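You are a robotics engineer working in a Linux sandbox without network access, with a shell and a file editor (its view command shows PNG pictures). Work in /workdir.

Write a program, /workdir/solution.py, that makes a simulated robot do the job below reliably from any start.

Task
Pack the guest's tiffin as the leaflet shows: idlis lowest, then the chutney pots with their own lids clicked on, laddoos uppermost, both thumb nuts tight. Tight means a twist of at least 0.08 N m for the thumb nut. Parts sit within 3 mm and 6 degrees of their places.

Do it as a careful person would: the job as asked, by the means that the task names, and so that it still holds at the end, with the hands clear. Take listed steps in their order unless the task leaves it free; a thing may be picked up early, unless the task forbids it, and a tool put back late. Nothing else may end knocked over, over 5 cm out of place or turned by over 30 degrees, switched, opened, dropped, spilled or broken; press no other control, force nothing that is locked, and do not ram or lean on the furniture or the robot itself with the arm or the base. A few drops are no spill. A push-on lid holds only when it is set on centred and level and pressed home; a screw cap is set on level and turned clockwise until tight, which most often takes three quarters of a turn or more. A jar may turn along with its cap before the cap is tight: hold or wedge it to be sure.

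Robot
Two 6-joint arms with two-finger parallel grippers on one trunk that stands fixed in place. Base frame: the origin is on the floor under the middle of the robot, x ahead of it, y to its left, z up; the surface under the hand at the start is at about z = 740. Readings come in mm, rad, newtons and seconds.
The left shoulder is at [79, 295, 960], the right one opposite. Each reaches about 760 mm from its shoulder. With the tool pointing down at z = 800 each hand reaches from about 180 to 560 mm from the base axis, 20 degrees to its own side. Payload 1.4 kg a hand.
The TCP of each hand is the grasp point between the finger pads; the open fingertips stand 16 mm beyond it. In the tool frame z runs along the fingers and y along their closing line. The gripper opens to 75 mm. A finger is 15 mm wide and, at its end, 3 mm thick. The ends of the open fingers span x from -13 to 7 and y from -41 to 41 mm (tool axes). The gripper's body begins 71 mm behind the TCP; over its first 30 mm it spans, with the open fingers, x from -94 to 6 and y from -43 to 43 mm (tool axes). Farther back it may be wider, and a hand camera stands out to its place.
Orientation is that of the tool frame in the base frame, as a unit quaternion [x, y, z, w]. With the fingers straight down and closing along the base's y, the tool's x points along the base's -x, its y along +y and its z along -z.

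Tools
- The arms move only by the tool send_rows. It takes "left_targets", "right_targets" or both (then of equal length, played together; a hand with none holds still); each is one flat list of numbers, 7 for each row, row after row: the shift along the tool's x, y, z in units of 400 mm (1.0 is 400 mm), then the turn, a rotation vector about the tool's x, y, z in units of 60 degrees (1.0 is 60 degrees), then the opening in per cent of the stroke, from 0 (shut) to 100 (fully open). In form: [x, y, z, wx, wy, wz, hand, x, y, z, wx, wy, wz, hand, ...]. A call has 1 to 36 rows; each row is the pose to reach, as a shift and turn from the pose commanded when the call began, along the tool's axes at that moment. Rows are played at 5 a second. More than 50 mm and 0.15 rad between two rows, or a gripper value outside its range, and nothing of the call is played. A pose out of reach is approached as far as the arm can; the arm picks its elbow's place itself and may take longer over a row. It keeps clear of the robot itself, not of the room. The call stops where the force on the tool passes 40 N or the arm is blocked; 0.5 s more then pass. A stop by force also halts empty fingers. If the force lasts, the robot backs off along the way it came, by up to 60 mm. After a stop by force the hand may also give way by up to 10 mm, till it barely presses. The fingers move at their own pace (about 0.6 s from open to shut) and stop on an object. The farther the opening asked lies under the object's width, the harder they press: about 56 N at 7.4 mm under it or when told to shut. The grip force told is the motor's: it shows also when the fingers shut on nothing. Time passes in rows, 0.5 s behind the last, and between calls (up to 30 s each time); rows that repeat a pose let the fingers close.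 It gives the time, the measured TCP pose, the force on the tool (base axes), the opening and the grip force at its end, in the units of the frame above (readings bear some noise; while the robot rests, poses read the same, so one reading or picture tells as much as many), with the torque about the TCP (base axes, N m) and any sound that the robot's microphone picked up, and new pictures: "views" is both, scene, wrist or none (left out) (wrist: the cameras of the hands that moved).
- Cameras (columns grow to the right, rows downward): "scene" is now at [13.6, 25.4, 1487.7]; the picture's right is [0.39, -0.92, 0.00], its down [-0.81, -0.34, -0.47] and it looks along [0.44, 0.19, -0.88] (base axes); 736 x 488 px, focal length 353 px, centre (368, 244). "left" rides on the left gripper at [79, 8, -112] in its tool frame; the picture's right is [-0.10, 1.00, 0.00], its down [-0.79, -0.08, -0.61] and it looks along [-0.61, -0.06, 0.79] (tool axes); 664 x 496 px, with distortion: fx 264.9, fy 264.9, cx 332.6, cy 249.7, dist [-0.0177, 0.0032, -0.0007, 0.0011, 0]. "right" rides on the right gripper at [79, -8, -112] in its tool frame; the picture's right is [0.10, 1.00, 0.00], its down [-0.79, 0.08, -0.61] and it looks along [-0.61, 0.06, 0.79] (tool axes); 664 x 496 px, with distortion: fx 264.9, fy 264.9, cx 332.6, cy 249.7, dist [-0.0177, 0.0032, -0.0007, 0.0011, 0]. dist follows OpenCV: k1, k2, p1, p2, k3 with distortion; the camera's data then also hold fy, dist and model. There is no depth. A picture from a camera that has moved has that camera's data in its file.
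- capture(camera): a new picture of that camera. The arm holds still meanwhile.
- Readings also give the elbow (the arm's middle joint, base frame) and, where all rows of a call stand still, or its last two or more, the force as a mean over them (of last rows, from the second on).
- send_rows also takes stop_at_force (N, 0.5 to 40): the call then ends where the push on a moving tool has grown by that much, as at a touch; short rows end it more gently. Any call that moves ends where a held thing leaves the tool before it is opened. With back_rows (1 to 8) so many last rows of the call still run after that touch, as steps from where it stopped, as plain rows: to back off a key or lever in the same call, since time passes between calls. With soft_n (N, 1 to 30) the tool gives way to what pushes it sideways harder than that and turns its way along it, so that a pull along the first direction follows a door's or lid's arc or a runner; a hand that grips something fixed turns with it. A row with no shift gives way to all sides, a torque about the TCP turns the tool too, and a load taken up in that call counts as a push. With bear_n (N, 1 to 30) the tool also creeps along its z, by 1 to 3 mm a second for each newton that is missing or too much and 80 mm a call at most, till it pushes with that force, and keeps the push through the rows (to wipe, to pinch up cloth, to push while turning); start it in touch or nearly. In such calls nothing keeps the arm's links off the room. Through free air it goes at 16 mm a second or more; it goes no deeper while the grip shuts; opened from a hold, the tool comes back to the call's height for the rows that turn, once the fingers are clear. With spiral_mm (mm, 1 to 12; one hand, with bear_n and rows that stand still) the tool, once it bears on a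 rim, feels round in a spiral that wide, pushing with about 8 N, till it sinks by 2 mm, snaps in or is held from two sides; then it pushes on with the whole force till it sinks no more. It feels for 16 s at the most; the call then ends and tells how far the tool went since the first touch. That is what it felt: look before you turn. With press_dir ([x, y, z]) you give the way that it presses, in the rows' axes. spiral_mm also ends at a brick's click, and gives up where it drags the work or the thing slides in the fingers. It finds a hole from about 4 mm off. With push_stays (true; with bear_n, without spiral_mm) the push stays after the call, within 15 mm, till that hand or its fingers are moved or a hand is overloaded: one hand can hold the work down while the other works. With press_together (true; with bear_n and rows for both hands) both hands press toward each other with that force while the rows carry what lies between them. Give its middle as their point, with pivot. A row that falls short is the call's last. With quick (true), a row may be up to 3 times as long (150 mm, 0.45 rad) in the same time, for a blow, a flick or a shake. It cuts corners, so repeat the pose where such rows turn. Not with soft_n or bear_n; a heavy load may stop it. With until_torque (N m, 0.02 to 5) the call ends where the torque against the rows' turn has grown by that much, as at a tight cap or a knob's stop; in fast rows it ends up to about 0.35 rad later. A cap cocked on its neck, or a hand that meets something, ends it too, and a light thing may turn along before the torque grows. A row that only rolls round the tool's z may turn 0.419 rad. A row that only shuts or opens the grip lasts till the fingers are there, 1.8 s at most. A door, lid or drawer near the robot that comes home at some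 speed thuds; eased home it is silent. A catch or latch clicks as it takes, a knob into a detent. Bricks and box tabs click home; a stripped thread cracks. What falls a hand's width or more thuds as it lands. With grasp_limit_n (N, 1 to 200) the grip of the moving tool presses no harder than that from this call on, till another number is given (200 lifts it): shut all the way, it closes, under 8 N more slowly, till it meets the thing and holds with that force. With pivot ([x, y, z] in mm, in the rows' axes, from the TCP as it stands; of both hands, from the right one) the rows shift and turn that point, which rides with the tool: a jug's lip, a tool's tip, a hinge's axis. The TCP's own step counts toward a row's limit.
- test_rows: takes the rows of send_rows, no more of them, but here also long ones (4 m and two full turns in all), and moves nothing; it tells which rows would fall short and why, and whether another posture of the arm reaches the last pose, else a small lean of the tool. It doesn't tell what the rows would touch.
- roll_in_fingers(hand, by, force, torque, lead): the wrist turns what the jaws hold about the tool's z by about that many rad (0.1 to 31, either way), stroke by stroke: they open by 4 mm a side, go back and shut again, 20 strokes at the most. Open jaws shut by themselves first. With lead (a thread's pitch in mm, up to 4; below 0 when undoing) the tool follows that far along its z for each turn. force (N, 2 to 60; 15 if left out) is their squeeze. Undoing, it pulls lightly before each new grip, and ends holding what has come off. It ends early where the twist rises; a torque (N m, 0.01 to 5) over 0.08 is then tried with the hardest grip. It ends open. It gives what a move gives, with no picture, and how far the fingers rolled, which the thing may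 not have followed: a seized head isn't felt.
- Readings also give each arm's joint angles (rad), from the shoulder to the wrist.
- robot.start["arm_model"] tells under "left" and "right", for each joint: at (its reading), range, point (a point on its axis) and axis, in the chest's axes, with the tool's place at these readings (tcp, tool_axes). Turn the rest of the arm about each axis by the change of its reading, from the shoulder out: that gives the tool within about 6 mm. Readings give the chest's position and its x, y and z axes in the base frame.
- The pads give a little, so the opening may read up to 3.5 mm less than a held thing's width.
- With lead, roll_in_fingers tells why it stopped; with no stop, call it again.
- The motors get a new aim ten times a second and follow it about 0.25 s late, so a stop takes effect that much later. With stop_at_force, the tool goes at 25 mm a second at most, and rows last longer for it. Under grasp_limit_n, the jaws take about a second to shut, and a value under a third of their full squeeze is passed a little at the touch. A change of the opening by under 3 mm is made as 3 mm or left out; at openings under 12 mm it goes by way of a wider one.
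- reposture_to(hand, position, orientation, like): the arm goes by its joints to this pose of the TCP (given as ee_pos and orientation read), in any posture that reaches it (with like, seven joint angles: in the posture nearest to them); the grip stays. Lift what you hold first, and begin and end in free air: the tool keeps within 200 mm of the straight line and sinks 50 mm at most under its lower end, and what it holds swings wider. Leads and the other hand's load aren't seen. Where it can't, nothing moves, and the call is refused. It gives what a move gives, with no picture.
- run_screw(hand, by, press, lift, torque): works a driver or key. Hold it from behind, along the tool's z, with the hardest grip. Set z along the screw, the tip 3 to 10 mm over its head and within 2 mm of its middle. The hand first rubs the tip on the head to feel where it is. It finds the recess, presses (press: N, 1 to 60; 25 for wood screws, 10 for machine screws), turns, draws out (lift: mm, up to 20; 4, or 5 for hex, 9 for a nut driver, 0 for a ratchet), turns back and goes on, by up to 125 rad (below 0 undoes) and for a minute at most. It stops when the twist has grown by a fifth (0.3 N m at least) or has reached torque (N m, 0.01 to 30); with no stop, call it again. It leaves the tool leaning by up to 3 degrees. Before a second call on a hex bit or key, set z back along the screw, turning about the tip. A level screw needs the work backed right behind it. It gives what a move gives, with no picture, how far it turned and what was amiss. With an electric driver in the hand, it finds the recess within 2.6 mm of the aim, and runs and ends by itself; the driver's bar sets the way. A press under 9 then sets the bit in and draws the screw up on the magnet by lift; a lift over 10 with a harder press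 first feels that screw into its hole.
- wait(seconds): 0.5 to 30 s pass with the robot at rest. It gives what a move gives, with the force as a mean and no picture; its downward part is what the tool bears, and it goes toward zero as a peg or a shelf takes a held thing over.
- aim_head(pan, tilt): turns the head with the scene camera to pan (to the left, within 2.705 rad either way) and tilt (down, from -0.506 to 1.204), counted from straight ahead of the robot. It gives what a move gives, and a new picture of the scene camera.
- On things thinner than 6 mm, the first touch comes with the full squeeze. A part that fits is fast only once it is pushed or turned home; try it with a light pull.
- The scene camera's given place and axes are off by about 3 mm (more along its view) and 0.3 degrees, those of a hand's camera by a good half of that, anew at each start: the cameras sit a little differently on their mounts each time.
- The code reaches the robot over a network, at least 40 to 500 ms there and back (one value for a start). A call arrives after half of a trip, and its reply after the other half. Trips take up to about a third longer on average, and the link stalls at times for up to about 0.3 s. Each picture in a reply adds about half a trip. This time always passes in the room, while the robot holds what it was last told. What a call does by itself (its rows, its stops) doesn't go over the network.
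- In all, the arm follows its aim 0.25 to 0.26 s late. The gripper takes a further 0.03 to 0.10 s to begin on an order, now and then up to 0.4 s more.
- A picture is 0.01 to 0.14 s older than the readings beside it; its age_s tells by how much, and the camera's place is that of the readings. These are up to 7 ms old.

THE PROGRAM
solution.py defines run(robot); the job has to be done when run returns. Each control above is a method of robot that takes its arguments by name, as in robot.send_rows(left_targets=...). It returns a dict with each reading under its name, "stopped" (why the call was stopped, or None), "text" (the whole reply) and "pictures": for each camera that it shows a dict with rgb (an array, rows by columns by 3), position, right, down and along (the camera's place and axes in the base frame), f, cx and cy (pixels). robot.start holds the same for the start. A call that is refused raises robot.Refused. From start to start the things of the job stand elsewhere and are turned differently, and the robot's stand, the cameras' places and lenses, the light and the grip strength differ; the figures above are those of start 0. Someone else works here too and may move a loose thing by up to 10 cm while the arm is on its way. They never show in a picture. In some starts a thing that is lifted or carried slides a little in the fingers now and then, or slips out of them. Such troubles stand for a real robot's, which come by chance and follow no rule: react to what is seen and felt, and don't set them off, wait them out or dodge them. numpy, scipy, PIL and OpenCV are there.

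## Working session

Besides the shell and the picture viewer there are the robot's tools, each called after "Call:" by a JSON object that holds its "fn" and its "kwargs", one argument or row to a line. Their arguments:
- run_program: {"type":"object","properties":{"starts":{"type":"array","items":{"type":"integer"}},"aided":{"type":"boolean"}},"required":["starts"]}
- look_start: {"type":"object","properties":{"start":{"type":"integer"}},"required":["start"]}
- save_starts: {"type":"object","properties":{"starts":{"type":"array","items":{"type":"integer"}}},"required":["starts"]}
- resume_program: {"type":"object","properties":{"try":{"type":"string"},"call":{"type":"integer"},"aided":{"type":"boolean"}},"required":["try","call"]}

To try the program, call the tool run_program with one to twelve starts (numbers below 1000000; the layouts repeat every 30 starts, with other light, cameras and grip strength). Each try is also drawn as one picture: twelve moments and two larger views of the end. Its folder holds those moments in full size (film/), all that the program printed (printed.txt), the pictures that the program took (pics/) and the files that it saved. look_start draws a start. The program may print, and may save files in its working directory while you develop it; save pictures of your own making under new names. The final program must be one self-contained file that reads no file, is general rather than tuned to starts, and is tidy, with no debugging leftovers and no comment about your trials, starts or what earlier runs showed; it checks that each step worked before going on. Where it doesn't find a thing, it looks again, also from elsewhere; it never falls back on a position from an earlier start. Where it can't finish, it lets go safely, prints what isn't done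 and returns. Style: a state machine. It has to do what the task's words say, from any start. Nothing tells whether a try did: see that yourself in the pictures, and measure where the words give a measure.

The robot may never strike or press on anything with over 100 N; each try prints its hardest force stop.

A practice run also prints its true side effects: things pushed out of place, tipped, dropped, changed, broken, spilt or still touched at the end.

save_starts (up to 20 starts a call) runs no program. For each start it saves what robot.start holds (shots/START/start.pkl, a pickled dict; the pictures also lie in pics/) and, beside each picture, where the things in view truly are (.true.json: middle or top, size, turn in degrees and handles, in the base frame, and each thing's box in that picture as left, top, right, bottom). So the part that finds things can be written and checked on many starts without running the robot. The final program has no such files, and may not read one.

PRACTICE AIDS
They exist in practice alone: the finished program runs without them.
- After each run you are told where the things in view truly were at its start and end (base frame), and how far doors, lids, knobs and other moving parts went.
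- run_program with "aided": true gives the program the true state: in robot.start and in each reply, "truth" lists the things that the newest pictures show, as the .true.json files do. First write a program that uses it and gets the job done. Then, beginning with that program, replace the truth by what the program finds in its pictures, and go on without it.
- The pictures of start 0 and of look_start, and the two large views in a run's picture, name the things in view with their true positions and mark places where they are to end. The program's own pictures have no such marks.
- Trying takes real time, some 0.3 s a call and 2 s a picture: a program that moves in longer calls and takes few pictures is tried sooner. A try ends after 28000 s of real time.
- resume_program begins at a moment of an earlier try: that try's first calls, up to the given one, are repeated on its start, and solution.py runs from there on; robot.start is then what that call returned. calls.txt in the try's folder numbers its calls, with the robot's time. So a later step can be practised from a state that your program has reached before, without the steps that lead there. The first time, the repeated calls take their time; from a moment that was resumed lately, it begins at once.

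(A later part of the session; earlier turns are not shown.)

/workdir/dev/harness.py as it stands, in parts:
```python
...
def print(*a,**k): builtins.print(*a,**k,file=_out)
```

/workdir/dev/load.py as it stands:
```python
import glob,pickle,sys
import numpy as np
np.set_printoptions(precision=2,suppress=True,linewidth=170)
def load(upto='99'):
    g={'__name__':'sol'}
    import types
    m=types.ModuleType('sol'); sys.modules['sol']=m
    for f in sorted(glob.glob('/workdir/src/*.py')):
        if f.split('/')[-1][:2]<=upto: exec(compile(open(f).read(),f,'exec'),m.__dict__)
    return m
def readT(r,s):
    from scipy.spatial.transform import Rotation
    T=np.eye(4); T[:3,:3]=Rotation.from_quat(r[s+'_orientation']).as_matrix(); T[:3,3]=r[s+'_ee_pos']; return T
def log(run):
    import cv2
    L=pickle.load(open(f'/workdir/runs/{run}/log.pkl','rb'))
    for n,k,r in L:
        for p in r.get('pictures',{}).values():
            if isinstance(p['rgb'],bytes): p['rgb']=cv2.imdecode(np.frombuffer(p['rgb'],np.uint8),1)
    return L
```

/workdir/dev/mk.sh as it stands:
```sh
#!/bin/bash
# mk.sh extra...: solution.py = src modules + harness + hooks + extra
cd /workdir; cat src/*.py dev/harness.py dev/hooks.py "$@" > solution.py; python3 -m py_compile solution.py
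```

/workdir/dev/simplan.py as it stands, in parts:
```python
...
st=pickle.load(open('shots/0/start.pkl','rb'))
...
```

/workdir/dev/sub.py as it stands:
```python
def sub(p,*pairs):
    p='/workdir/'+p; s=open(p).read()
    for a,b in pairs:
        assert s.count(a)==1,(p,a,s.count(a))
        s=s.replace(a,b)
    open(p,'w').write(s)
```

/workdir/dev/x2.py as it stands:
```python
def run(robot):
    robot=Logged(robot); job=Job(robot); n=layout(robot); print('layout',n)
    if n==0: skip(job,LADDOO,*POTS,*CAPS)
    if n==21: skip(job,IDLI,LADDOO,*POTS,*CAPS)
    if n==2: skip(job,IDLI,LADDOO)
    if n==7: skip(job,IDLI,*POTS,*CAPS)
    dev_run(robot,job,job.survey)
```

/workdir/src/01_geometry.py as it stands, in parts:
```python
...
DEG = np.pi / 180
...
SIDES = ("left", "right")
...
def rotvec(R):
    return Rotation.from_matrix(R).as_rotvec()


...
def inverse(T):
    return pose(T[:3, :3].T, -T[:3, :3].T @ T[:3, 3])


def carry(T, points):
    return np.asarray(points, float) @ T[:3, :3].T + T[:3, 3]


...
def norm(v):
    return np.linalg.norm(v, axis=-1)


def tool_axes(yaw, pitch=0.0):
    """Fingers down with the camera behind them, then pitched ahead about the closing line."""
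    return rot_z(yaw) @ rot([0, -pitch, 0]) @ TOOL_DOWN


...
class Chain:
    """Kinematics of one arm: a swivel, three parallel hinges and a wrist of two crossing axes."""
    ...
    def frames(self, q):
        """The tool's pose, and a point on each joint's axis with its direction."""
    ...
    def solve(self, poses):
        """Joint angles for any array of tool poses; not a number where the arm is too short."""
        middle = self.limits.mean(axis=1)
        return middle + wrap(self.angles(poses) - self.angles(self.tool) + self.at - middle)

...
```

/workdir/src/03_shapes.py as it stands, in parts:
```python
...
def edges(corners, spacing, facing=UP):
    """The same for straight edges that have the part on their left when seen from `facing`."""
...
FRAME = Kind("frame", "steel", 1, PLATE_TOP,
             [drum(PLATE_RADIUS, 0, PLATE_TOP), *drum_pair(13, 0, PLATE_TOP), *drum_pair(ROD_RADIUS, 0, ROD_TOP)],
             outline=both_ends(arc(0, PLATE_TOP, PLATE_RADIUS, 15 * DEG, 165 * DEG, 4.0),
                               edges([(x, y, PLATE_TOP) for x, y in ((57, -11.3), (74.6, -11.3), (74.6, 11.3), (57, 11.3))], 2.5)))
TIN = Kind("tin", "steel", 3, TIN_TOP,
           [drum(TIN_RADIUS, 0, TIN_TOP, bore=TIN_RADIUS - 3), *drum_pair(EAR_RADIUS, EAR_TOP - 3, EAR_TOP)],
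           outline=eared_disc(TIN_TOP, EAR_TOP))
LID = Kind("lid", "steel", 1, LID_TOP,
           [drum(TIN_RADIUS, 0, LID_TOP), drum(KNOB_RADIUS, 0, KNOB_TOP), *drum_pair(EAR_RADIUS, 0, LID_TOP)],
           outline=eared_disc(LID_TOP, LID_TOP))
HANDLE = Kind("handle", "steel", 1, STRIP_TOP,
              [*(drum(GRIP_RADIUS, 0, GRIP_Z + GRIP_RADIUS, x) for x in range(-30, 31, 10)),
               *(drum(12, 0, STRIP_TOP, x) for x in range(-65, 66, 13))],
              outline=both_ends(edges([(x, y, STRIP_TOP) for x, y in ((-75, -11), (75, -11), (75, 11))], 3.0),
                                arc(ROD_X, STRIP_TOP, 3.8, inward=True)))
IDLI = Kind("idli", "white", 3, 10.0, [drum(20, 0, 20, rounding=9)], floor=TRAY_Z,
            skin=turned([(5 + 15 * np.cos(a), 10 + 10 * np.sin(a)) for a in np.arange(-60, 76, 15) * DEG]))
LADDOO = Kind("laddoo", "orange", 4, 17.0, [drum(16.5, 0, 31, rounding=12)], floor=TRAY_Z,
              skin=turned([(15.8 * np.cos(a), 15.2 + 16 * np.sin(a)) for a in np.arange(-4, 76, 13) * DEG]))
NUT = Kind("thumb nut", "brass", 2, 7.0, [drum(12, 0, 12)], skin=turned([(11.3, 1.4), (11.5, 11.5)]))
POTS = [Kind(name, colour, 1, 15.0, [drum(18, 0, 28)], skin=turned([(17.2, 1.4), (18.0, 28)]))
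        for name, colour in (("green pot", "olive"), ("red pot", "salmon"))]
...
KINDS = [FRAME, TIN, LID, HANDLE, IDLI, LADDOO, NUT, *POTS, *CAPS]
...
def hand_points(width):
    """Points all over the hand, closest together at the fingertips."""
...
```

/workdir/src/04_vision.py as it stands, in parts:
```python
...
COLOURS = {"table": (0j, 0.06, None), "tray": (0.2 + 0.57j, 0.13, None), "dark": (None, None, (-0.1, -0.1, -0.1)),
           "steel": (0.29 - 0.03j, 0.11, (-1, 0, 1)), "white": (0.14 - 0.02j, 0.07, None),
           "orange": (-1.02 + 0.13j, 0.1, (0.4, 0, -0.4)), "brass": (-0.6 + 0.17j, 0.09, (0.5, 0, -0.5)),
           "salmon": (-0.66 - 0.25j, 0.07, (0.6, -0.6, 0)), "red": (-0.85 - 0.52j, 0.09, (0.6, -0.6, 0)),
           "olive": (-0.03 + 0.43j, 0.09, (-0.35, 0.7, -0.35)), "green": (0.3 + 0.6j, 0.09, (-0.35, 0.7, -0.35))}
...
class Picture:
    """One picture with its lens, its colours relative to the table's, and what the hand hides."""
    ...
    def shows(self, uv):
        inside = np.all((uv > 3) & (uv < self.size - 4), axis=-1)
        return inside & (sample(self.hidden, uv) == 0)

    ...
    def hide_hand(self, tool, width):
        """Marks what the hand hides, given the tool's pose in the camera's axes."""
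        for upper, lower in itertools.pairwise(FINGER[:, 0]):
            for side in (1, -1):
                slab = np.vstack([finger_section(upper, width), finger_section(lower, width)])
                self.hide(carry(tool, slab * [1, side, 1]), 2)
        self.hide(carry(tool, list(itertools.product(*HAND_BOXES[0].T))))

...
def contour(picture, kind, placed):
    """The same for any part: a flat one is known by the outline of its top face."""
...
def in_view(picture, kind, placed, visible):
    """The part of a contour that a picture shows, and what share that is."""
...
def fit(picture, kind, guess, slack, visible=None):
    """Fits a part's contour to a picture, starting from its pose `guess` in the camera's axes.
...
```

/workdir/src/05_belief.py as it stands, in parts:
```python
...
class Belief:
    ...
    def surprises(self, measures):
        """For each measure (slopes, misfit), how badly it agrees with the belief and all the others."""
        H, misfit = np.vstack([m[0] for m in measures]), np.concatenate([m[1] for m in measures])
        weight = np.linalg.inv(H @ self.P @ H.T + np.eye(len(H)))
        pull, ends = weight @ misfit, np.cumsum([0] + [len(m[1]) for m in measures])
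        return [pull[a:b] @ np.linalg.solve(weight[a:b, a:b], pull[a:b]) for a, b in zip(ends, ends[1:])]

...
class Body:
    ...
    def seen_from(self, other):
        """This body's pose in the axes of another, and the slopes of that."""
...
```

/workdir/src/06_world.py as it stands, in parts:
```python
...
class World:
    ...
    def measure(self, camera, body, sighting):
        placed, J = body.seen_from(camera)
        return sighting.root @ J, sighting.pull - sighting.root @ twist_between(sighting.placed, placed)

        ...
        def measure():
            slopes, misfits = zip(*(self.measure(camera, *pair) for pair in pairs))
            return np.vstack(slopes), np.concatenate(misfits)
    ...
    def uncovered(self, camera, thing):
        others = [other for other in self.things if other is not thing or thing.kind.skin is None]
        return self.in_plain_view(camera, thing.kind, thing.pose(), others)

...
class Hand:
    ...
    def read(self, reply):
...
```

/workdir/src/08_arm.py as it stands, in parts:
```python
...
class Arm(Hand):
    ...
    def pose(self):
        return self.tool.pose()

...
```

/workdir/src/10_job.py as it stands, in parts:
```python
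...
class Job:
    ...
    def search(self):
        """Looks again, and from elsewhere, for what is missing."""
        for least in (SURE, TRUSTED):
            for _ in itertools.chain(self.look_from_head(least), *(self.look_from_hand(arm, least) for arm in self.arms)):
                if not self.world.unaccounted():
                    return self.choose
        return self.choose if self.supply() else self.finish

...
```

View /tmp/m.png

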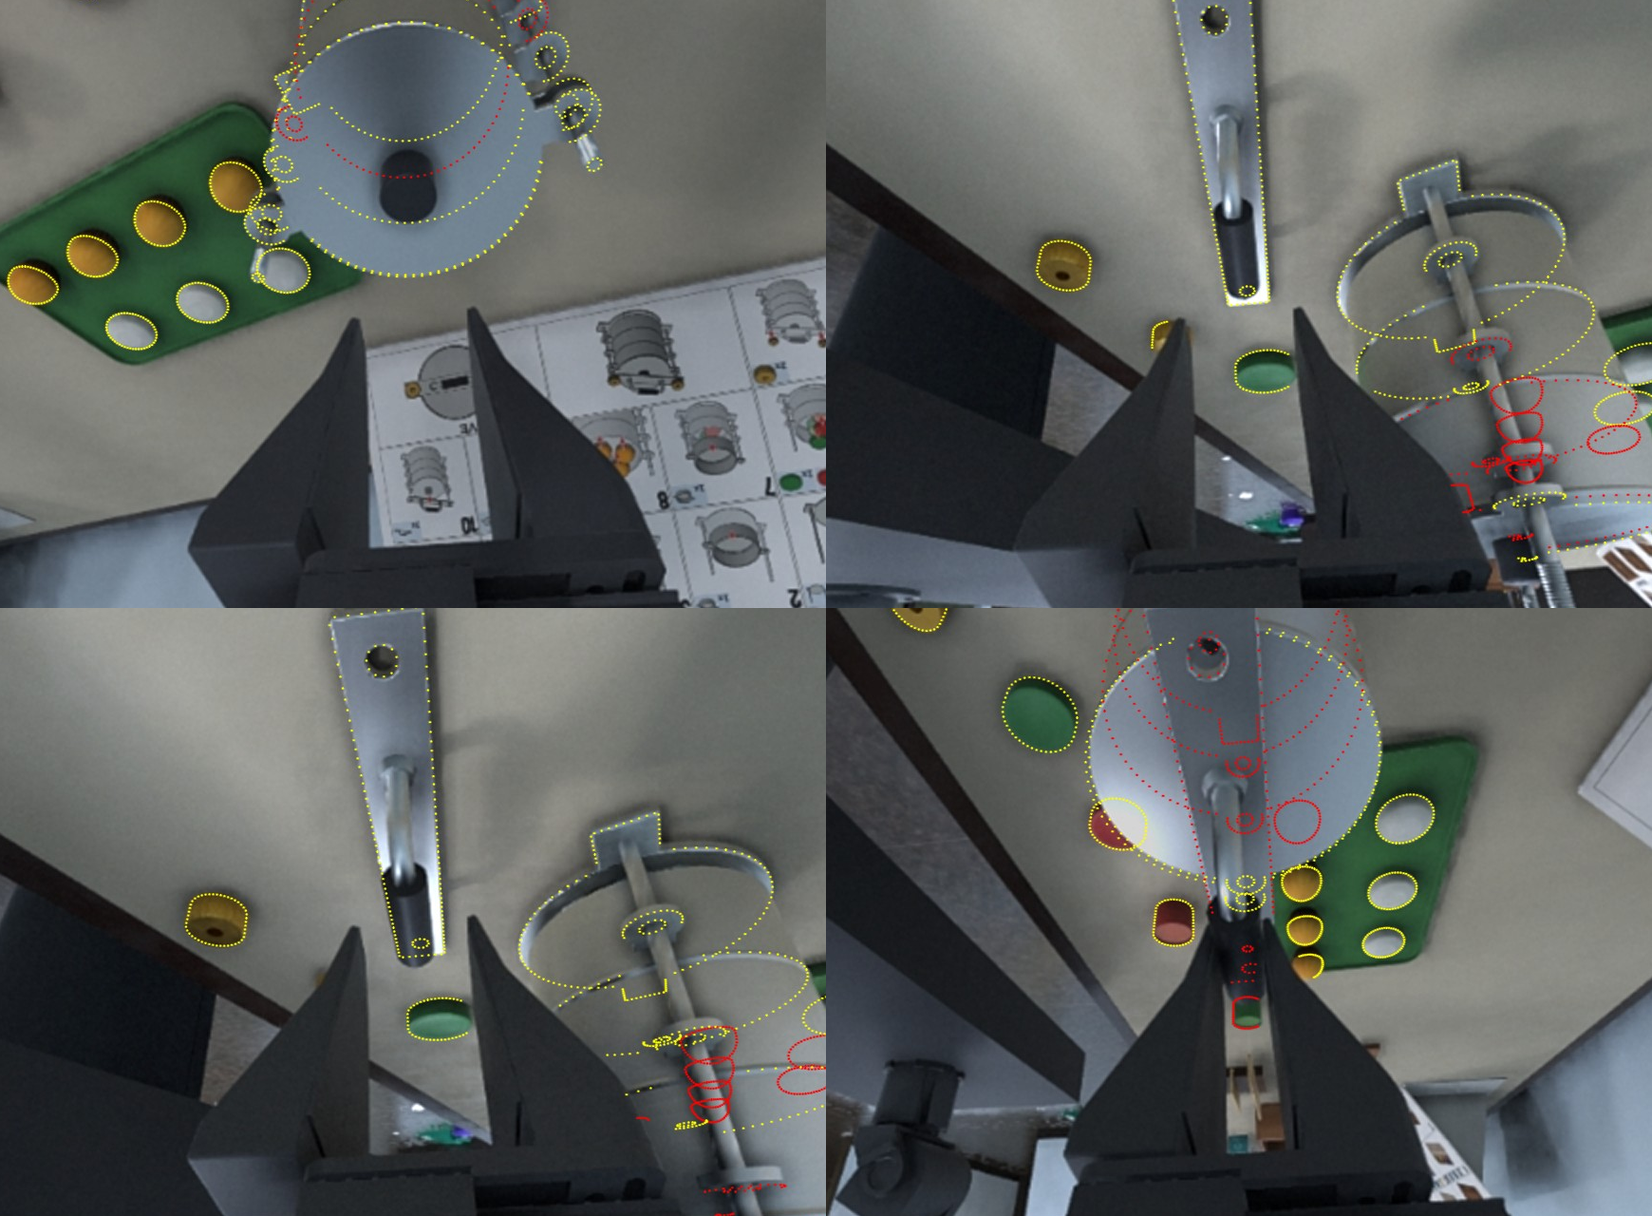

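```bash
cd /workdir
cat > dev/relook.py <<'E'
import sys,time,io,pickle; sys.path.insert(0,'/workdir/dev')
from load import *; import load as LD; sol=LD.load(); from sol import *
NAMES={'tiffin frame':FRAME,'tiffin tin':TIN,'tiffin lid':LID,'tiffin handle':HANDLE,'small idli':IDLI,'laddoo':LADDOO,'thumb nut':NUT,'green chutney pot':POTS[0],'red chutney pot':POTS[1]}
class U(pickle.Unpickler):
    def persistent_load(self,k): return None if k[0]=='robot' else getattr(sol,k[1]) if k[0]=='class' else {q.name:q for q in KINDS}[k[1]]
class Run:
    def __init__(self,run):
        self.run=run; self.L=log(run); self.looks=pickle.load(open(f'/workdir/runs/{run}/looks.pkl','rb')); self.first=len(self.L)-1-max(self.looks) if False else 0
        try: self.first=int(open(f'/workdir/runs/{run}/first.txt').read())
        except OSError: pass
    def get(self,n):
        w,cam,white,width=U(io.BytesIO(self.looks[n])).load(); r=self.L[n-self.first][2]; (side,d),=r['pictures'].items()
        p=Picture(d,white)
        if side!='scene': p.hide_hand(inverse(cam.local),r[side+'_width'])
        return w,cam,p,r
def overlay(p,cam,things,found={},scale=2):
    im=cv2.resize(np.clip(p.rgb*130/np.percentile(p.rgb,70),0,255).astype(np.uint8),None,fx=scale,fy=scale,interpolation=cv2.INTER_CUBIC)
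    for t in things:
        Z=t.seen_from(cam)[0]
        if Z[2,3]<40: continue
        P,uv,n=contour(p,t.kind,Z); uv=uv[p.shows(uv)]
        for a in uv: cv2.circle(im,tuple(((a+.5)*scale*16).astype(int)-8),10,(255,255,0) if t in found else (255,0,0),-1,cv2.LINE_AA,4)
    return im
E
cat > dev/edge1.py <<'E'
from relook import *
import collections
def variant(a,b):
    def contrast(colour,inside,outside):
        w=COLOURS[colour][2]; d=inside-outside
        return 0.3*norm(d) if w is None else np.maximum(a*(d@np.array(w,np.float32)),b*norm(d))
    return contrast
V={'signed':variant(1,-1),'mix.1':variant(1,0.1),'mix.2':variant(1,0.2),'uns':variant(0,0.3)}
S=collections.defaultdict(list)
for run in sys.argv[1:]:
    R=Run(run)
    for n in [n for n in R.looks if n>60]:
        w,cam,p,r=R.get(n)
        for t in w.things:
            placed,slack=w.slack(cam,t)
            if placed[2,3]<40 or norm(placed[:3,3])>260: continue
            vis=w.uncovered(cam,t)
            if in_view(p,t.kind,placed,vis)[3]<0.3: continue
            row=[]
            for v in V.values():
                sol.contrast=v; s=fit(p,t.kind,placed,slack,vis)
                row.append((s.support,s.scatter,w.belief.surprises([w.measure(cam,t,s)])[0]) if s else (0,np.nan,np.nan))
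            S[t.kind.name,'held' if t.held else 'loose' if t.loose else 'in'].append(row)
print(list(V))
for k,v in sorted(S.items()):
    v=np.array(v); print('%-24s n=%3d'%(' '.join(k),len(v)),'support',v[:,:,0].mean(0),'p10',np.percentile(v[:,:,0],10,axis=0),'scatter',np.nanmean(v[:,:,1],0),'surprise',np.nanmedian(v[:,:,2],0).round(1),np.nanpercentile(v[:,:,2],90,axis=0).round(0))
E
export OMP_NUM_THREADS=1; cd dev; time python3 edge1.py 016_start2 016_start21 016_start7 2>/dev/null
cat > /workdir/dev/e8.py <<'E'
def run(robot):
    out=[]
    for side in SIDES:
        c=Chain(robot.start,side); s=1 if side=='left' else -1; O=inverse(c.tool)
        for y in (-150,0,120,300,450):
            for rel in (-110,-75,-40,0,40,75,110):
                for pitch in (0,24,45):
                  for z in (756,):
                    yaw=np.arctan2(s*y-c.base[1],230-c.base[0])+rel*DEG; R=tool_axes(yaw,pitch*DEG); rows=[]
                    P=[pose(tool_axes(0,0),[380,s*300,900]),pose(R,[330,s*y,z+30])]+[pose(R,[x,s*y,z]) for x in range(320,100,-10)]
                    for T in P: st=O@T; rows+=[*st[:3,3]/400,*rotvec(st[:3,:3])/(60*DEG),60]
                    try: r=robot.test_rows(**{side+'_targets':[float(v) for v in rows]}); t=r['text']
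                    except robot.Refused as e: t='REFUSED '+str(e)
                    out.append((side,s*y,yaw,pitch,z,t))
        break
    pickle.dump(out,open('probe.pkl','wb'))
    for o in out[:6]: print(o)
E
cd /workdir; dev/mk.sh dev/e8.py
```

```text
['signed', 'mix.1', 'mix.2', 'uns']
frame loose              n= 39 support [0.96 0.96 0.95 0.86] p10 [0.91 0.92 0.87 0.73] scatter [0.32 0.32 0.34 0.34] surprise [4.4 4.4 4.3 6.8] [ 8.  9. 10. 19.]
green pot held           n=  4 support [0.84 0.9  0.93 0.89] p10 [0.71 0.81 0.82 0.81] scatter [0.3  0.29 0.31 0.3 ] surprise [3.1 3.8 3.3 3.4] [6. 5. 5. 6.]
green pot in             n= 17 support [0.65 0.69 0.6  0.69] p10 [0.52 0.52 0.24 0.52] scatter [0.35 0.37 0.37 0.37] surprise [10.2 14.8 14.8 19.6] [80. 82. 69. 48.]
green pot loose          n=  6 support [0.73 0.71 0.72 0.42] p10 [0.7  0.68 0.66 0.  ] scatter [0.37 0.37 0.39 0.39] surprise [4.4 4.  4.6 6.9] [12. 12. 10. 15.]
green pot lid held       n=  6 support [0.81 0.83 0.92 0.93] p10 [0.71 0.74 0.89 0.9 ] scatter [0.31 0.31 0.3  0.33] surprise [1.5 1.4 1.4 2.2] [3. 2. 3. 5.]
green pot lid in         n= 13 support [0.67 0.67 0.66 0.66] p10 [0.5  0.5  0.49 0.49] scatter [0.43 0.44 0.43 0.42] surprise [39.  41.3 39.2 34.7] [55. 78. 48. 72.]
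green pot lid loose      n=  6 support [0.92 0.92 0.97 0.88] p10 [0.79 0.8  0.9  0.76] scatter [0.26 0.25 0.23 0.28] surprise [3.9 3.1 3.9 5.7] [11. 12. 13. 13.]
handle held              n=  1 support [0.35 0.48 0.   0.  ] p10 [0.35 0.48 0.   0.  ] scatter [0.32 0.31  nan  nan] surprise [5.6 0.4 nan nan] [ 6.  0. nan nan]
handle loose             n= 17 support [1. 1. 1. 1.] p10 [1. 1. 1. 1.] scatter [0.18 0.18 0.2  0.22] surprise [1.6 1.6 2.1 1.9] [4. 4. 3. 4.]
idli loose               n=  9 support [0.95 0.95 0.95 0.95] p10 [0.89 0.89 0.89 0.89] scatter [0.36 0.36 0.36 0.36] surprise [16. 16. 16. 16.] [24. 24. 24. 24.]
laddoo loose             n= 24 support [0.94 0.94 0.95 0.91] p10 [0.84 0.84 0.86 0.79] scatter [0.37 0.37 0.36 0.36] surprise [ 6.9  6.9  7.  11.6] [16. 16. 16. 17.]
lid held                 n=  7 support [0.96 0.96 0.96 0.9 ] p10 [0.93 0.93 0.94 0.83] scatter [0.32 0.31 0.31 0.31] surprise [0.  0.  0.3 0.6] [0. 0. 0. 1.]
lid in                   n=  5 support [0.8  0.83 0.9  0.85] p10 [0.56 0.62 0.81 0.76] scatter [0.33 0.29 0.28 0.26] surprise [3.4 2.6 1.8 2.3] [21.  8.  8.  5.]
lid loose                n=  2 support [1.  1.  1.  0.9] p10 [1.   1.   0.99 0.88] scatter [0.26 0.26 0.24 0.27] surprise [12.5 12.4 12.5 13.8] [15. 15. 15. 16.]
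red pot held             n=  3 support [0.89 0.97 0.97 0.91] p10 [0.8  0.95 0.95 0.84] scatter [0.31 0.26 0.3  0.34] surprise [3.5 1.1 0.7 0.7] [4. 2. 1. 1.]
red pot in               n= 14 support [0.38 0.47 0.73 0.77] p10 [0.  0.  0.2 0.6] scatter [0.34 0.33 0.35 0.34] surprise [4.5 4.7 4.3 8.5] [150.   9.  25.  59.]
red pot loose            n=  2 support [0.82 0.86 0.92 0.85] p10 [0.8  0.86 0.9  0.84] scatter [0.38 0.42 0.39 0.32] surprise [11.  11.4 11.  12.9] [13. 13. 14. 15.]
red pot lid held         n=  7 support [0.9  0.87 0.83 0.83] p10 [0.76 0.66 0.51 0.62] scatter [0.27 0.25 0.28 0.3 ] surprise [2.2 2.1 1.2 1.5] [17. 15. 44. 67.]
red pot lid in           n=  1 support [0.52 0.7  0.74 0.5 ] p10 [0.52 0.7  0.74 0.5 ] scatter [0.34 0.32 0.39 0.53] surprise [49.6 45.5 51.  22.4] [50. 46. 51. 22.]
red pot lid loose        n=  4 support [0.94 0.94 0.96 0.88] p10 [0.89 0.89 0.91 0.79] scatter [0.37 0.37 0.35 0.32] surprise [9.1 9.1 7.6 6.5] [13. 12. 11.  9.]
thumb nut loose          n= 16 support [0.96 0.95 0.96 0.91] p10 [0.88 0.88 0.88 0.85] scatter [0.34 0.34 0.34 0.31] surprise [4.4 4.4 4.4 6.7] [11. 11. 11. 13.]
tin held                 n= 65 support [0.88 0.89 0.88 0.83] p10 [0.81 0.82 0.79 0.73] scatter [0.3  0.29 0.31 0.31] surprise [0.3 0.8 3.6 8.3] [ 3.  8. 16. 30.]
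tin in                   n= 89 support [0.81 0.82 0.84 0.76] p10 [0.64 0.66 0.69 0.61] scatter [0.31 0.31 0.31 0.3 ] surprise [2.9 3.4 4.  6.2] [11. 12. 25. 28.]
tin loose                n= 14 support [0.88 0.89 0.87 0.69] p10 [0.82 0.83 0.82 0.65] scatter [0.35 0.35 0.35 0.36] surprise [ 8.2  8.   9.5 17.7] [17. 18. 21. 26.]
real	0m55.790s
user	0m54.788s
sys	0m0.365s
```

Call:
{"fn": "run_program", "kwargs": {
  "starts": [0],
  "aided": true
}}

```text
start 0: the program ran to its end; ended at 22 s after 105 calls; force stops 0; side effects: none; picture: runs/017_start0/film.png
truly, at the start (base frame, mm): tiffin frame middle [457.0, 213.0, 823.0], turned -178.0 degrees; tiffin tin middle [296.0, 358.0, 763.0], turned -86.0 degrees; tiffin tin middle [390.0, 548.0, 763.0], turned 75.0 degrees; tiffin tin middle [445.0, 365.0, 763.0], turned -90.0 degrees; tiffin lid middle [611.0, 510.0, 752.0], turned 160.0 degrees; tiffin handle middle [317.0, 153.0, 761.0], turned -98.0 degrees; small idli middle [516.0, -49.0, 754.0], turned -89.0 degrees; small idli middle [518.0, -129.0, 754.0], turned -89.0 degrees; small idli middle [520.0, -209.0, 754.0], turned -89.0 degrees; laddoo middle [440.0, -33.0, 759.0], turned -89.0 degrees; laddoo middle [441.0, -98.0, 759.0], turned -89.0 degrees; laddoo middle [443.0, -163.0, 759.0], turned -89.0 degrees; laddoo middle [445.0, -228.0, 759.0], turned -89.0 degrees; green chutney pot middle [292.0, -209.0, 754.0], turned 111.0 degrees; red chutney pot middle [284.0, -137.0, 754.0], turned -10.0 degrees; thumb nut middle [356.0, -89.0, 746.0], turned 149.0 degrees
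truly, at the end (base frame, mm): tiffin frame middle [457.0, 213.0, 823.0], turned -178.0 degrees; tiffin tin middle [296.0, 358.0, 763.0], turned -86.0 degrees; tiffin tin middle [390.0, 548.0, 763.0], turned 75.0 degrees; tiffin tin middle [445.0, 365.0, 763.0], turned -90.0 degrees; tiffin lid middle [611.0, 510.0, 752.0], turned 160.0 degrees; tiffin handle middle [317.0, 153.0, 761.0], turned -98.0 degrees; small idli middle [516.0, -49.0, 754.0], turned -89.0 degrees; small idli middle [518.0, -129.0, 754.0], turned -89.0 degrees; small idli middle [520.0, -209.0, 754.0], turned -89.0 degrees; laddoo middle [440.0, -33.0, 759.0], turned -89.0 degrees; laddoo middle [441.0, -98.0, 759.0], turned -89.0 degrees; laddoo middle [443.0, -163.0, 759.0], turned -89.0 degrees; laddoo middle [445.0, -228.0, 759.0], turned -89.0 degrees; green chutney pot middle [292.0, -209.0, 754.0], turned 111.0 degrees; red chutney pot middle [284.0, -137.0, 754.0], turned -10.0 degrees; thumb nut middle [356.0, -89.0, 746.0], turned 149.0 degrees
```

```bash
cd /workdir && cut -c1-900 runs/017_start0/out.txt | head -8
```

```text
('left', -150, np.float64(-3.129743927438215), 0, 756, "left hand would fall short: row 10, 11, 12, 13, 14, 15, 16, 17, 18, 19, 20, 21, 22, 23, 24 (row 10: the arm would meet the robot's body; short by 10.0 mm and 0.0 rad; no clear posture reaches the last pose from here)")
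('left', -150, np.float64(-3.129743927438215), 24, 756, 'left hand would fall short: row 2, 3, 4, 5, 6, 7, 8, 13, 14, 15, 16, 17, 18, 19, 20, 21, 22, 23, 24 (row 2: joint 4 at its end (1 is at the shoulder); short by 39.0 mm and 0.262 rad; no clear posture reaches the last pose from here)')
('left', -150, np.float64(-3.129743927438215), 45, 756, 'left hand would fall short: row 2, 3, 4, 5, 6, 7, 8, 9, 10, 11, 12, 13, 14, 15, 16, 17, 18, 19, 20, 21, 22, 23, 24 (row 2: joint 4 at its end (1 is at the shoulder); short by 111.0 mm and 0.75 rad; no clear posture reaches the last pose from here)')
('left', -150, np.float64(-2.5188786892402), 0, 756, "left hand would fall short: row 8, 9, 10, 11, 12, 13, 14, 15, 16, 17, 18, 19, 20, 21, 22, 23, 24 (row 8: the arm would meet the robot's body; short by 6.0 mm and 0.0 rad; no clear posture reaches the last pose from here)")
('left', -150, np.float64(-2.5188786892402), 24, 756, "left hand would fall short: row 11, 12, 13, 14, 15, 16, 17, 18, 19, 20, 21, 22, 23, 24 (row 11: the arm would meet the robot's body; short by 11.0 mm and 0.0 rad; no clear posture reaches the last pose from here)")
('left', -150, np.float64(-2.5188786892402), 45, 756, "left hand would fall short: row 14, 15, 16, 17, 18, 19, 20, 21, 22, 23, 24 (row 14: the arm would meet the robot's body; short by 13.0 mm and 0.0 rad; no clear posture reaches the last pose from here)")
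```

```bash
cd /workdir && export OMP_NUM_THREADS=1 && cat > dev/body1.py <<'E'
import sys,re,pickle; sys.path.insert(0,'/workdir/dev')
from load import *; import load as LD; sol=LD.load('07'); from sol import *
st=pickle.load(open('/workdir/shots/0/start.pkl','rb')); c=Chain(st,'left')
D=[]
for side,y,yaw,pitch,z,t in pickle.load(open('/workdir/runs/017_start0/probe.pkl','rb')):
    m=re.search(r"\(row (\d+): the arm would meet the robot's body; short by ([\d.]+)",t)
    if not m: continue
    x=320-10*(int(m[1])-3)+float(m[2]); T=pose(tool_axes(yaw,pitch*DEG),[x,y,z]); P=carry(T,hand_points(45)); q=c.solve(T); _,pts,_=c.frames(q)
    D.append((T,pts))
    print(y,'yaw %4.0f p%2d x %3.0f'%(yaw/DEG,pitch,x),'hand min x %3.0f at z %3.0f'%(P[:,0].min(),P[P[:,0].argmin(),2]),'mygap %3.0f'%np.maximum(P[:,0]-150,P[:,2]-925).min(),'mid',carry(T,[-44,0,-60]).round(),'wrist',pts[4].round())
pickle.dump(D,open('/tmp/body.pkl','wb'))
E
python3 dev/body1.py
```

```text
-150 yaw -179 p 0 x 260 hand min x 165 at z 857 mygap  15 mid [ 216. -151.  816.] wrist [ 229. -188.  922.]
-150 yaw -144 p 0 x 276 hand min x 175 at z 857 mygap  25 mid [ 240. -176.  816.] wrist [ 254. -213.  922.]
-150 yaw -144 p24 x 251 hand min x 174 at z 836 mygap  24 mid [ 238. -159.  829.] wrist [ 291. -169.  929.]
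-150 yaw -144 p45 x 223 hand min x 172 at z 853 mygap  22 mid [ 232. -143.  830.] wrist [ 313. -134.  908.]
-150 yaw -109 p24 x 244 hand min x 181 at z 836 mygap  31 mid [ 239. -165.  829.] wrist [ 269. -158.  938.]
-150 yaw -109 p45 x 231 hand min x 179 at z 853 mygap  29 mid [ 235. -139.  830.] wrist [275. -97. 927.]
-150 yaw  -69 p24 x 234 hand min x 156 at z 1011 mygap  12 mid [ 240. -165.  829.] wrist [ 237. -158.  942.]
-150 yaw  -69 p45 x 241 hand min x 133 at z 953 mygap  -5 mid [ 237. -139.  830.] wrist [221. -95. 933.]
-150 yaw  -29 p24 x 289 hand min x 154 at z 835 mygap   4 mid [ 303. -158.  829.] wrist [ 281. -170.  939.]
-150 yaw  -29 p45 x 302 hand min x 109 at z 953 mygap  -6 mid [ 292. -144.  830.] wrist [ 238. -136.  929.]
-150 yaw    6 p24 x 307 hand min x 163 at z 835 mygap  13 mid [ 323. -148.  829.] wrist [ 297. -188.  932.]
-150 yaw    6 p45 x 322 hand min x 120 at z 953 mygap   3 mid [ 311. -151.  830.] wrist [ 250. -194.  915.]
-150 yaw   41 p 0 x 208 hand min x 119 at z 886 mygap -31 mid [ 241. -121.  816.] wrist [ 257. -158.  922.]
0 yaw -170 p 0 x 268 hand min x 168 at z 857 mygap  18 mid [225.  -7. 816.] wrist [243. -42. 922.]
0 yaw -135 p 0 x 274 hand min x 177 at z 857 mygap  27 mid [243. -31. 816.] wrist [262. -65. 922.]
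0 yaw -135 p24 x 252 hand min x 176 at z 836 mygap  26 mid [241. -11. 829.] wrist [295. -12. 928.]
0 yaw -135 p45 x 227 hand min x 174 at z 853 mygap  24 mid [235.   8. 830.] wrist [316.  32. 905.]
0 yaw -100 p 0 x 243 hand min x 183 at z 811 mygap  33 mid [235. -43. 816.] wrist [253. -79. 922.]
0 yaw -100 p24 x 238 hand min x 183 at z 836 mygap  33 mid [235. -16. 829.] wrist [264.  -4. 938.]
0 yaw -100 p45 x 230 hand min x 181 at z 853 mygap  31 mid [232.  11. 830.] wrist [268.  60. 926.]
0 yaw  -60 p 0 x 223 hand min x 155 at z 886 mygap   5 mid [245. -38. 816.] wrist [264. -73. 922.]
0 yaw  -60 p24 x 235 hand min x 143 at z 1011 mygap  -5 mid [243. -14. 829.] wrist [240.  -7. 942.]
0 yaw  -60 p45 x 242 hand min x 109 at z 953 mygap -16 mid [236.  10. 830.] wrist [214.  51. 933.]
0 yaw  -20 p 0 x 193 hand min x  93 at z 886 mygap -57 mid [234. -15. 816.] wrist [253. -50. 922.]
0 yaw  -20 p24 x 299 hand min x 158 at z 835 mygap   8 mid [314.  -6. 829.] wrist [295. -20. 940.]
0 yaw  -20 p45 x 306 hand min x 105 at z 953 mygap  -6 mid [295.   4. 830.] wrist [241.   4. 929.]
0 yaw   15 p 0 x 185 hand min x  84 at z 886 mygap -66 mid [228.  11. 816.] wrist [247. -23. 922.]
0 yaw   15 p24 x 305 hand min x 161 at z 835 mygap  11 mid [320.   4. 829.] wrist [301. -39. 932.]
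0 yaw   15 p45 x 318 hand min x 115 at z 953 mygap  -2 mid [307.  -3. 830.] wrist [252. -55. 914.]
0 yaw   50 p 0 x 215 hand min x 134 at z 886 mygap -16 mid [244.  33. 816.] wrist [266.   1. 922.]
0 yaw   50 p24 x 273 hand min x 163 at z 835 mygap  13 mid [283.  12. 829.] wrist [275. -54. 920.]
120 yaw -157 p 0 x 275 hand min x 172 at z 857 mygap  22 mid [235. 103. 816.] wrist [261.  73. 922.]
120 yaw -122 p 0 x 267 hand min x 181 at z 857 mygap  31 mid [244.  83. 816.] wrist [269.  52. 922.]
120 yaw -122 p24 x 250 hand min x 179 at z 836 mygap  29 mid [242. 107. 829.] wrist [296. 119. 928.]
120 yaw -122 p45 x 231 hand min x 177 at z 853 mygap  27 mid [237. 130. 830.] wrist [312. 176. 901.]
120 yaw  -87 p 0 x 228 hand min x 183 at z 803 mygap  33 mid [231.  76. 816.] wrist [254.  45. 922.]
120 yaw  -87 p24 x 229 hand min x 182 at z 1011 mygap  33 mid [230. 104. 829.] wrist [255. 122. 938.]
120 yaw  -87 p45 x 230 hand min x 178 at z 953 mygap  28 mid [229. 131. 830.] wrist [255. 189. 924.]
120 yaw  -47 p 0 x 214 hand min x 130 at z 886 mygap -20 mid [244.  88. 816.] wrist [270.  58. 922.]
120 yaw  -47 p24 x 264 hand min x 150 at z 835 mygap  -0 mid [275. 109. 829.] wrist [272. 116. 942.]
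120 yaw  -47 p45 x 271 hand min x 105 at z 953 mygap -10 mid [263. 128. 830.] wrist [234. 166. 932.]
120 yaw   -7 p 0 x 178 hand min x  78 at z 886 mygap -72 mid [222. 115. 816.] wrist [248.  85. 922.]
120 yaw   -7 p24 x 307 hand min x 163 at z 835 mygap  13 mid [323. 118. 829.] wrist [308. 100. 940.]
120 yaw   -7 p45 x 316 hand min x 113 at z 953 mygap  -3 mid [305. 121. 830.] wrist [252. 108. 929.]
120 yaw   28 p 0 x 199 hand min x 102 at z 886 mygap -48 mid [238. 141. 816.] wrist [267. 115. 922.]
120 yaw   28 p24 x 299 hand min x 163 at z 835 mygap  13 mid [313. 127. 829.] wrist [304.  81. 932.]
120 yaw   28 p45 x 309 hand min x 114 at z 953 mygap  -6 mid [299. 115. 830.] wrist [257.  48. 911.]
120 yaw   63 p 0 x 223 hand min x 158 at z 886 mygap   8 mid [243. 159. 816.] wrist [274. 135. 922.]
120 yaw   63 p24 x 246 hand min x 158 at z 1011 mygap  12 mid [253. 134. 829.] wrist [259.  66. 919.]
300 yaw -110 p 0 x 255 hand min x 182 at z 811 mygap  32 mid [240. 259. 816.] wrist [278. 250. 922.]
300 yaw  -75 p 0 x 228 hand min x 180 at z 886 mygap  30 mid [239. 257. 816.] wrist [278. 248. 922.]
300 yaw  -75 p24 x 234 hand min x 165 at z 1011 mygap  23 mid [238. 285. 829.] wrist [266. 333. 928.]
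300 yaw  -75 p45 x 238 hand min x 148 at z 953 mygap   7 mid [235. 311. 830.] wrist [250. 402. 896.]
300 yaw  -40 p 0 x 210 hand min x 120 at z 886 mygap -30 mid [244. 272. 816.] wrist [283. 266. 922.]
300 yaw  -40 p24 x 275 hand min x 151 at z 835 mygap   1 mid [287. 290. 829.] wrist [292. 321. 938.]
300 yaw  -40 p45 x 281 hand min x 103 at z 953 mygap  -8 mid [272. 307. 830.] wrist [248. 367. 922.]
300 yaw   -0 p 0 x 206 hand min x 108 at z 886 mygap -42 mid [250. 300. 816.] wrist [289. 300. 922.]
300 yaw   -0 p24 x 308 hand min x 166 at z 835 mygap  16 mid [324. 300. 829.] wrist [317. 300. 942.]
300 yaw   -0 p45 x 318 hand min x 119 at z 953 mygap   3 mid [307. 300. 830.] wrist [259. 300. 933.]
300 yaw   40 p 0 x 209 hand min x 119 at z 886 mygap -31 mid [243. 328. 816.] wrist [282. 334. 922.]
300 yaw   40 p24 x 287 hand min x 163 at z 835 mygap  13 mid [299. 310. 829.] wrist [303. 279. 938.]
300 yaw   40 p45 x 295 hand min x 116 at z 953 mygap  -6 mid [286. 293. 830.] wrist [262. 233. 923.]
300 yaw   75 p 0 x 227 hand min x 179 at z 886 mygap  29 mid [238. 342. 816.] wrist [277. 352. 922.]
300 yaw   75 p24 x 234 hand min x 165 at z 1011 mygap  23 mid [238. 315. 829.] wrist [266. 267. 928.]
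300 yaw   75 p45 x 239 hand min x 149 at z 953 mygap   7 mid [236. 289. 830.] wrist [250. 198. 896.]
300 yaw  110 p 0 x 255 hand min x 182 at z 811 mygap  32 mid [240. 341. 816.] wrist [278. 350. 922.]
450 yaw  -69 p 0 x 225 hand min x 168 at z 886 mygap  18 mid [241. 409. 816.] wrist [275. 429. 922.]
450 yaw  -34 p 0 x 205 hand min x 111 at z 886 mygap -39 mid [242. 426. 816.] wrist [274. 448. 922.]
450 yaw  -34 p24 x 225 hand min x  94 at z 835 mygap -56 mid [238. 441. 829.] wrist [228. 495. 928.]
450 yaw  -34 p45 x 239 hand min x  51 at z 953 mygap -58 mid [230. 456. 830.] wrist [186. 532. 901.]
450 yaw    1 p 0 x 170 hand min x  71 at z 886 mygap -75 mid [214. 451. 816.] wrist [242. 479. 922.]
450 yaw    1 p24 x 203 hand min x  60 at z 835 mygap -90 mid [219. 450. 829.] wrist [199. 479. 937.]
450 yaw    1 p45 x 235 hand min x  35 at z 953 mygap -77 mid [224. 450. 830.] wrist [166. 478. 923.]
450 yaw   41 p 0 x 168 hand min x  79 at z 886 mygap -71 mid [201. 479. 816.] wrist [225. 510. 922.]
450 yaw   41 p24 x 284 hand min x 162 at z 835 mygap  12 mid [296. 460. 829.] wrist [294. 451. 942.]
450 yaw   41 p45 x 292 hand min x 116 at z 953 mygap  -6 mid [284. 443. 830.] wrist [252. 406. 932.]
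450 yaw   81 p 0 x 135 hand min x  90 at z 803 mygap -60 mid [142. 494. 816.] wrist [157. 530. 922.]
450 yaw   81 p24 x 230 hand min x 173 at z 1011 mygap  28 mid [232. 466. 829.] wrist [256. 445. 938.]
450 yaw   81 p45 x 235 hand min x 166 at z 953 mygap  18 mid [233. 439. 830.] wrist [255. 377. 922.]
450 yaw  116 p 0 x 225 hand min x 145 at z 811 mygap  -5 mid [205. 489. 816.] wrist [229. 521. 922.]
450 yaw  116 p24 x 225 hand min x 157 at z 836 mygap   7 mid [218. 464. 829.] wrist [269. 448. 929.]
450 yaw  116 p45 x 225 hand min x 172 at z 853 mygap  22 mid [230. 440. 830.] wrist [300. 386. 900.]
450 yaw  151 p 0 x 265 hand min x 162 at z 857 mygap  12 mid [226. 471. 816.] wrist [254. 499. 922.]
```

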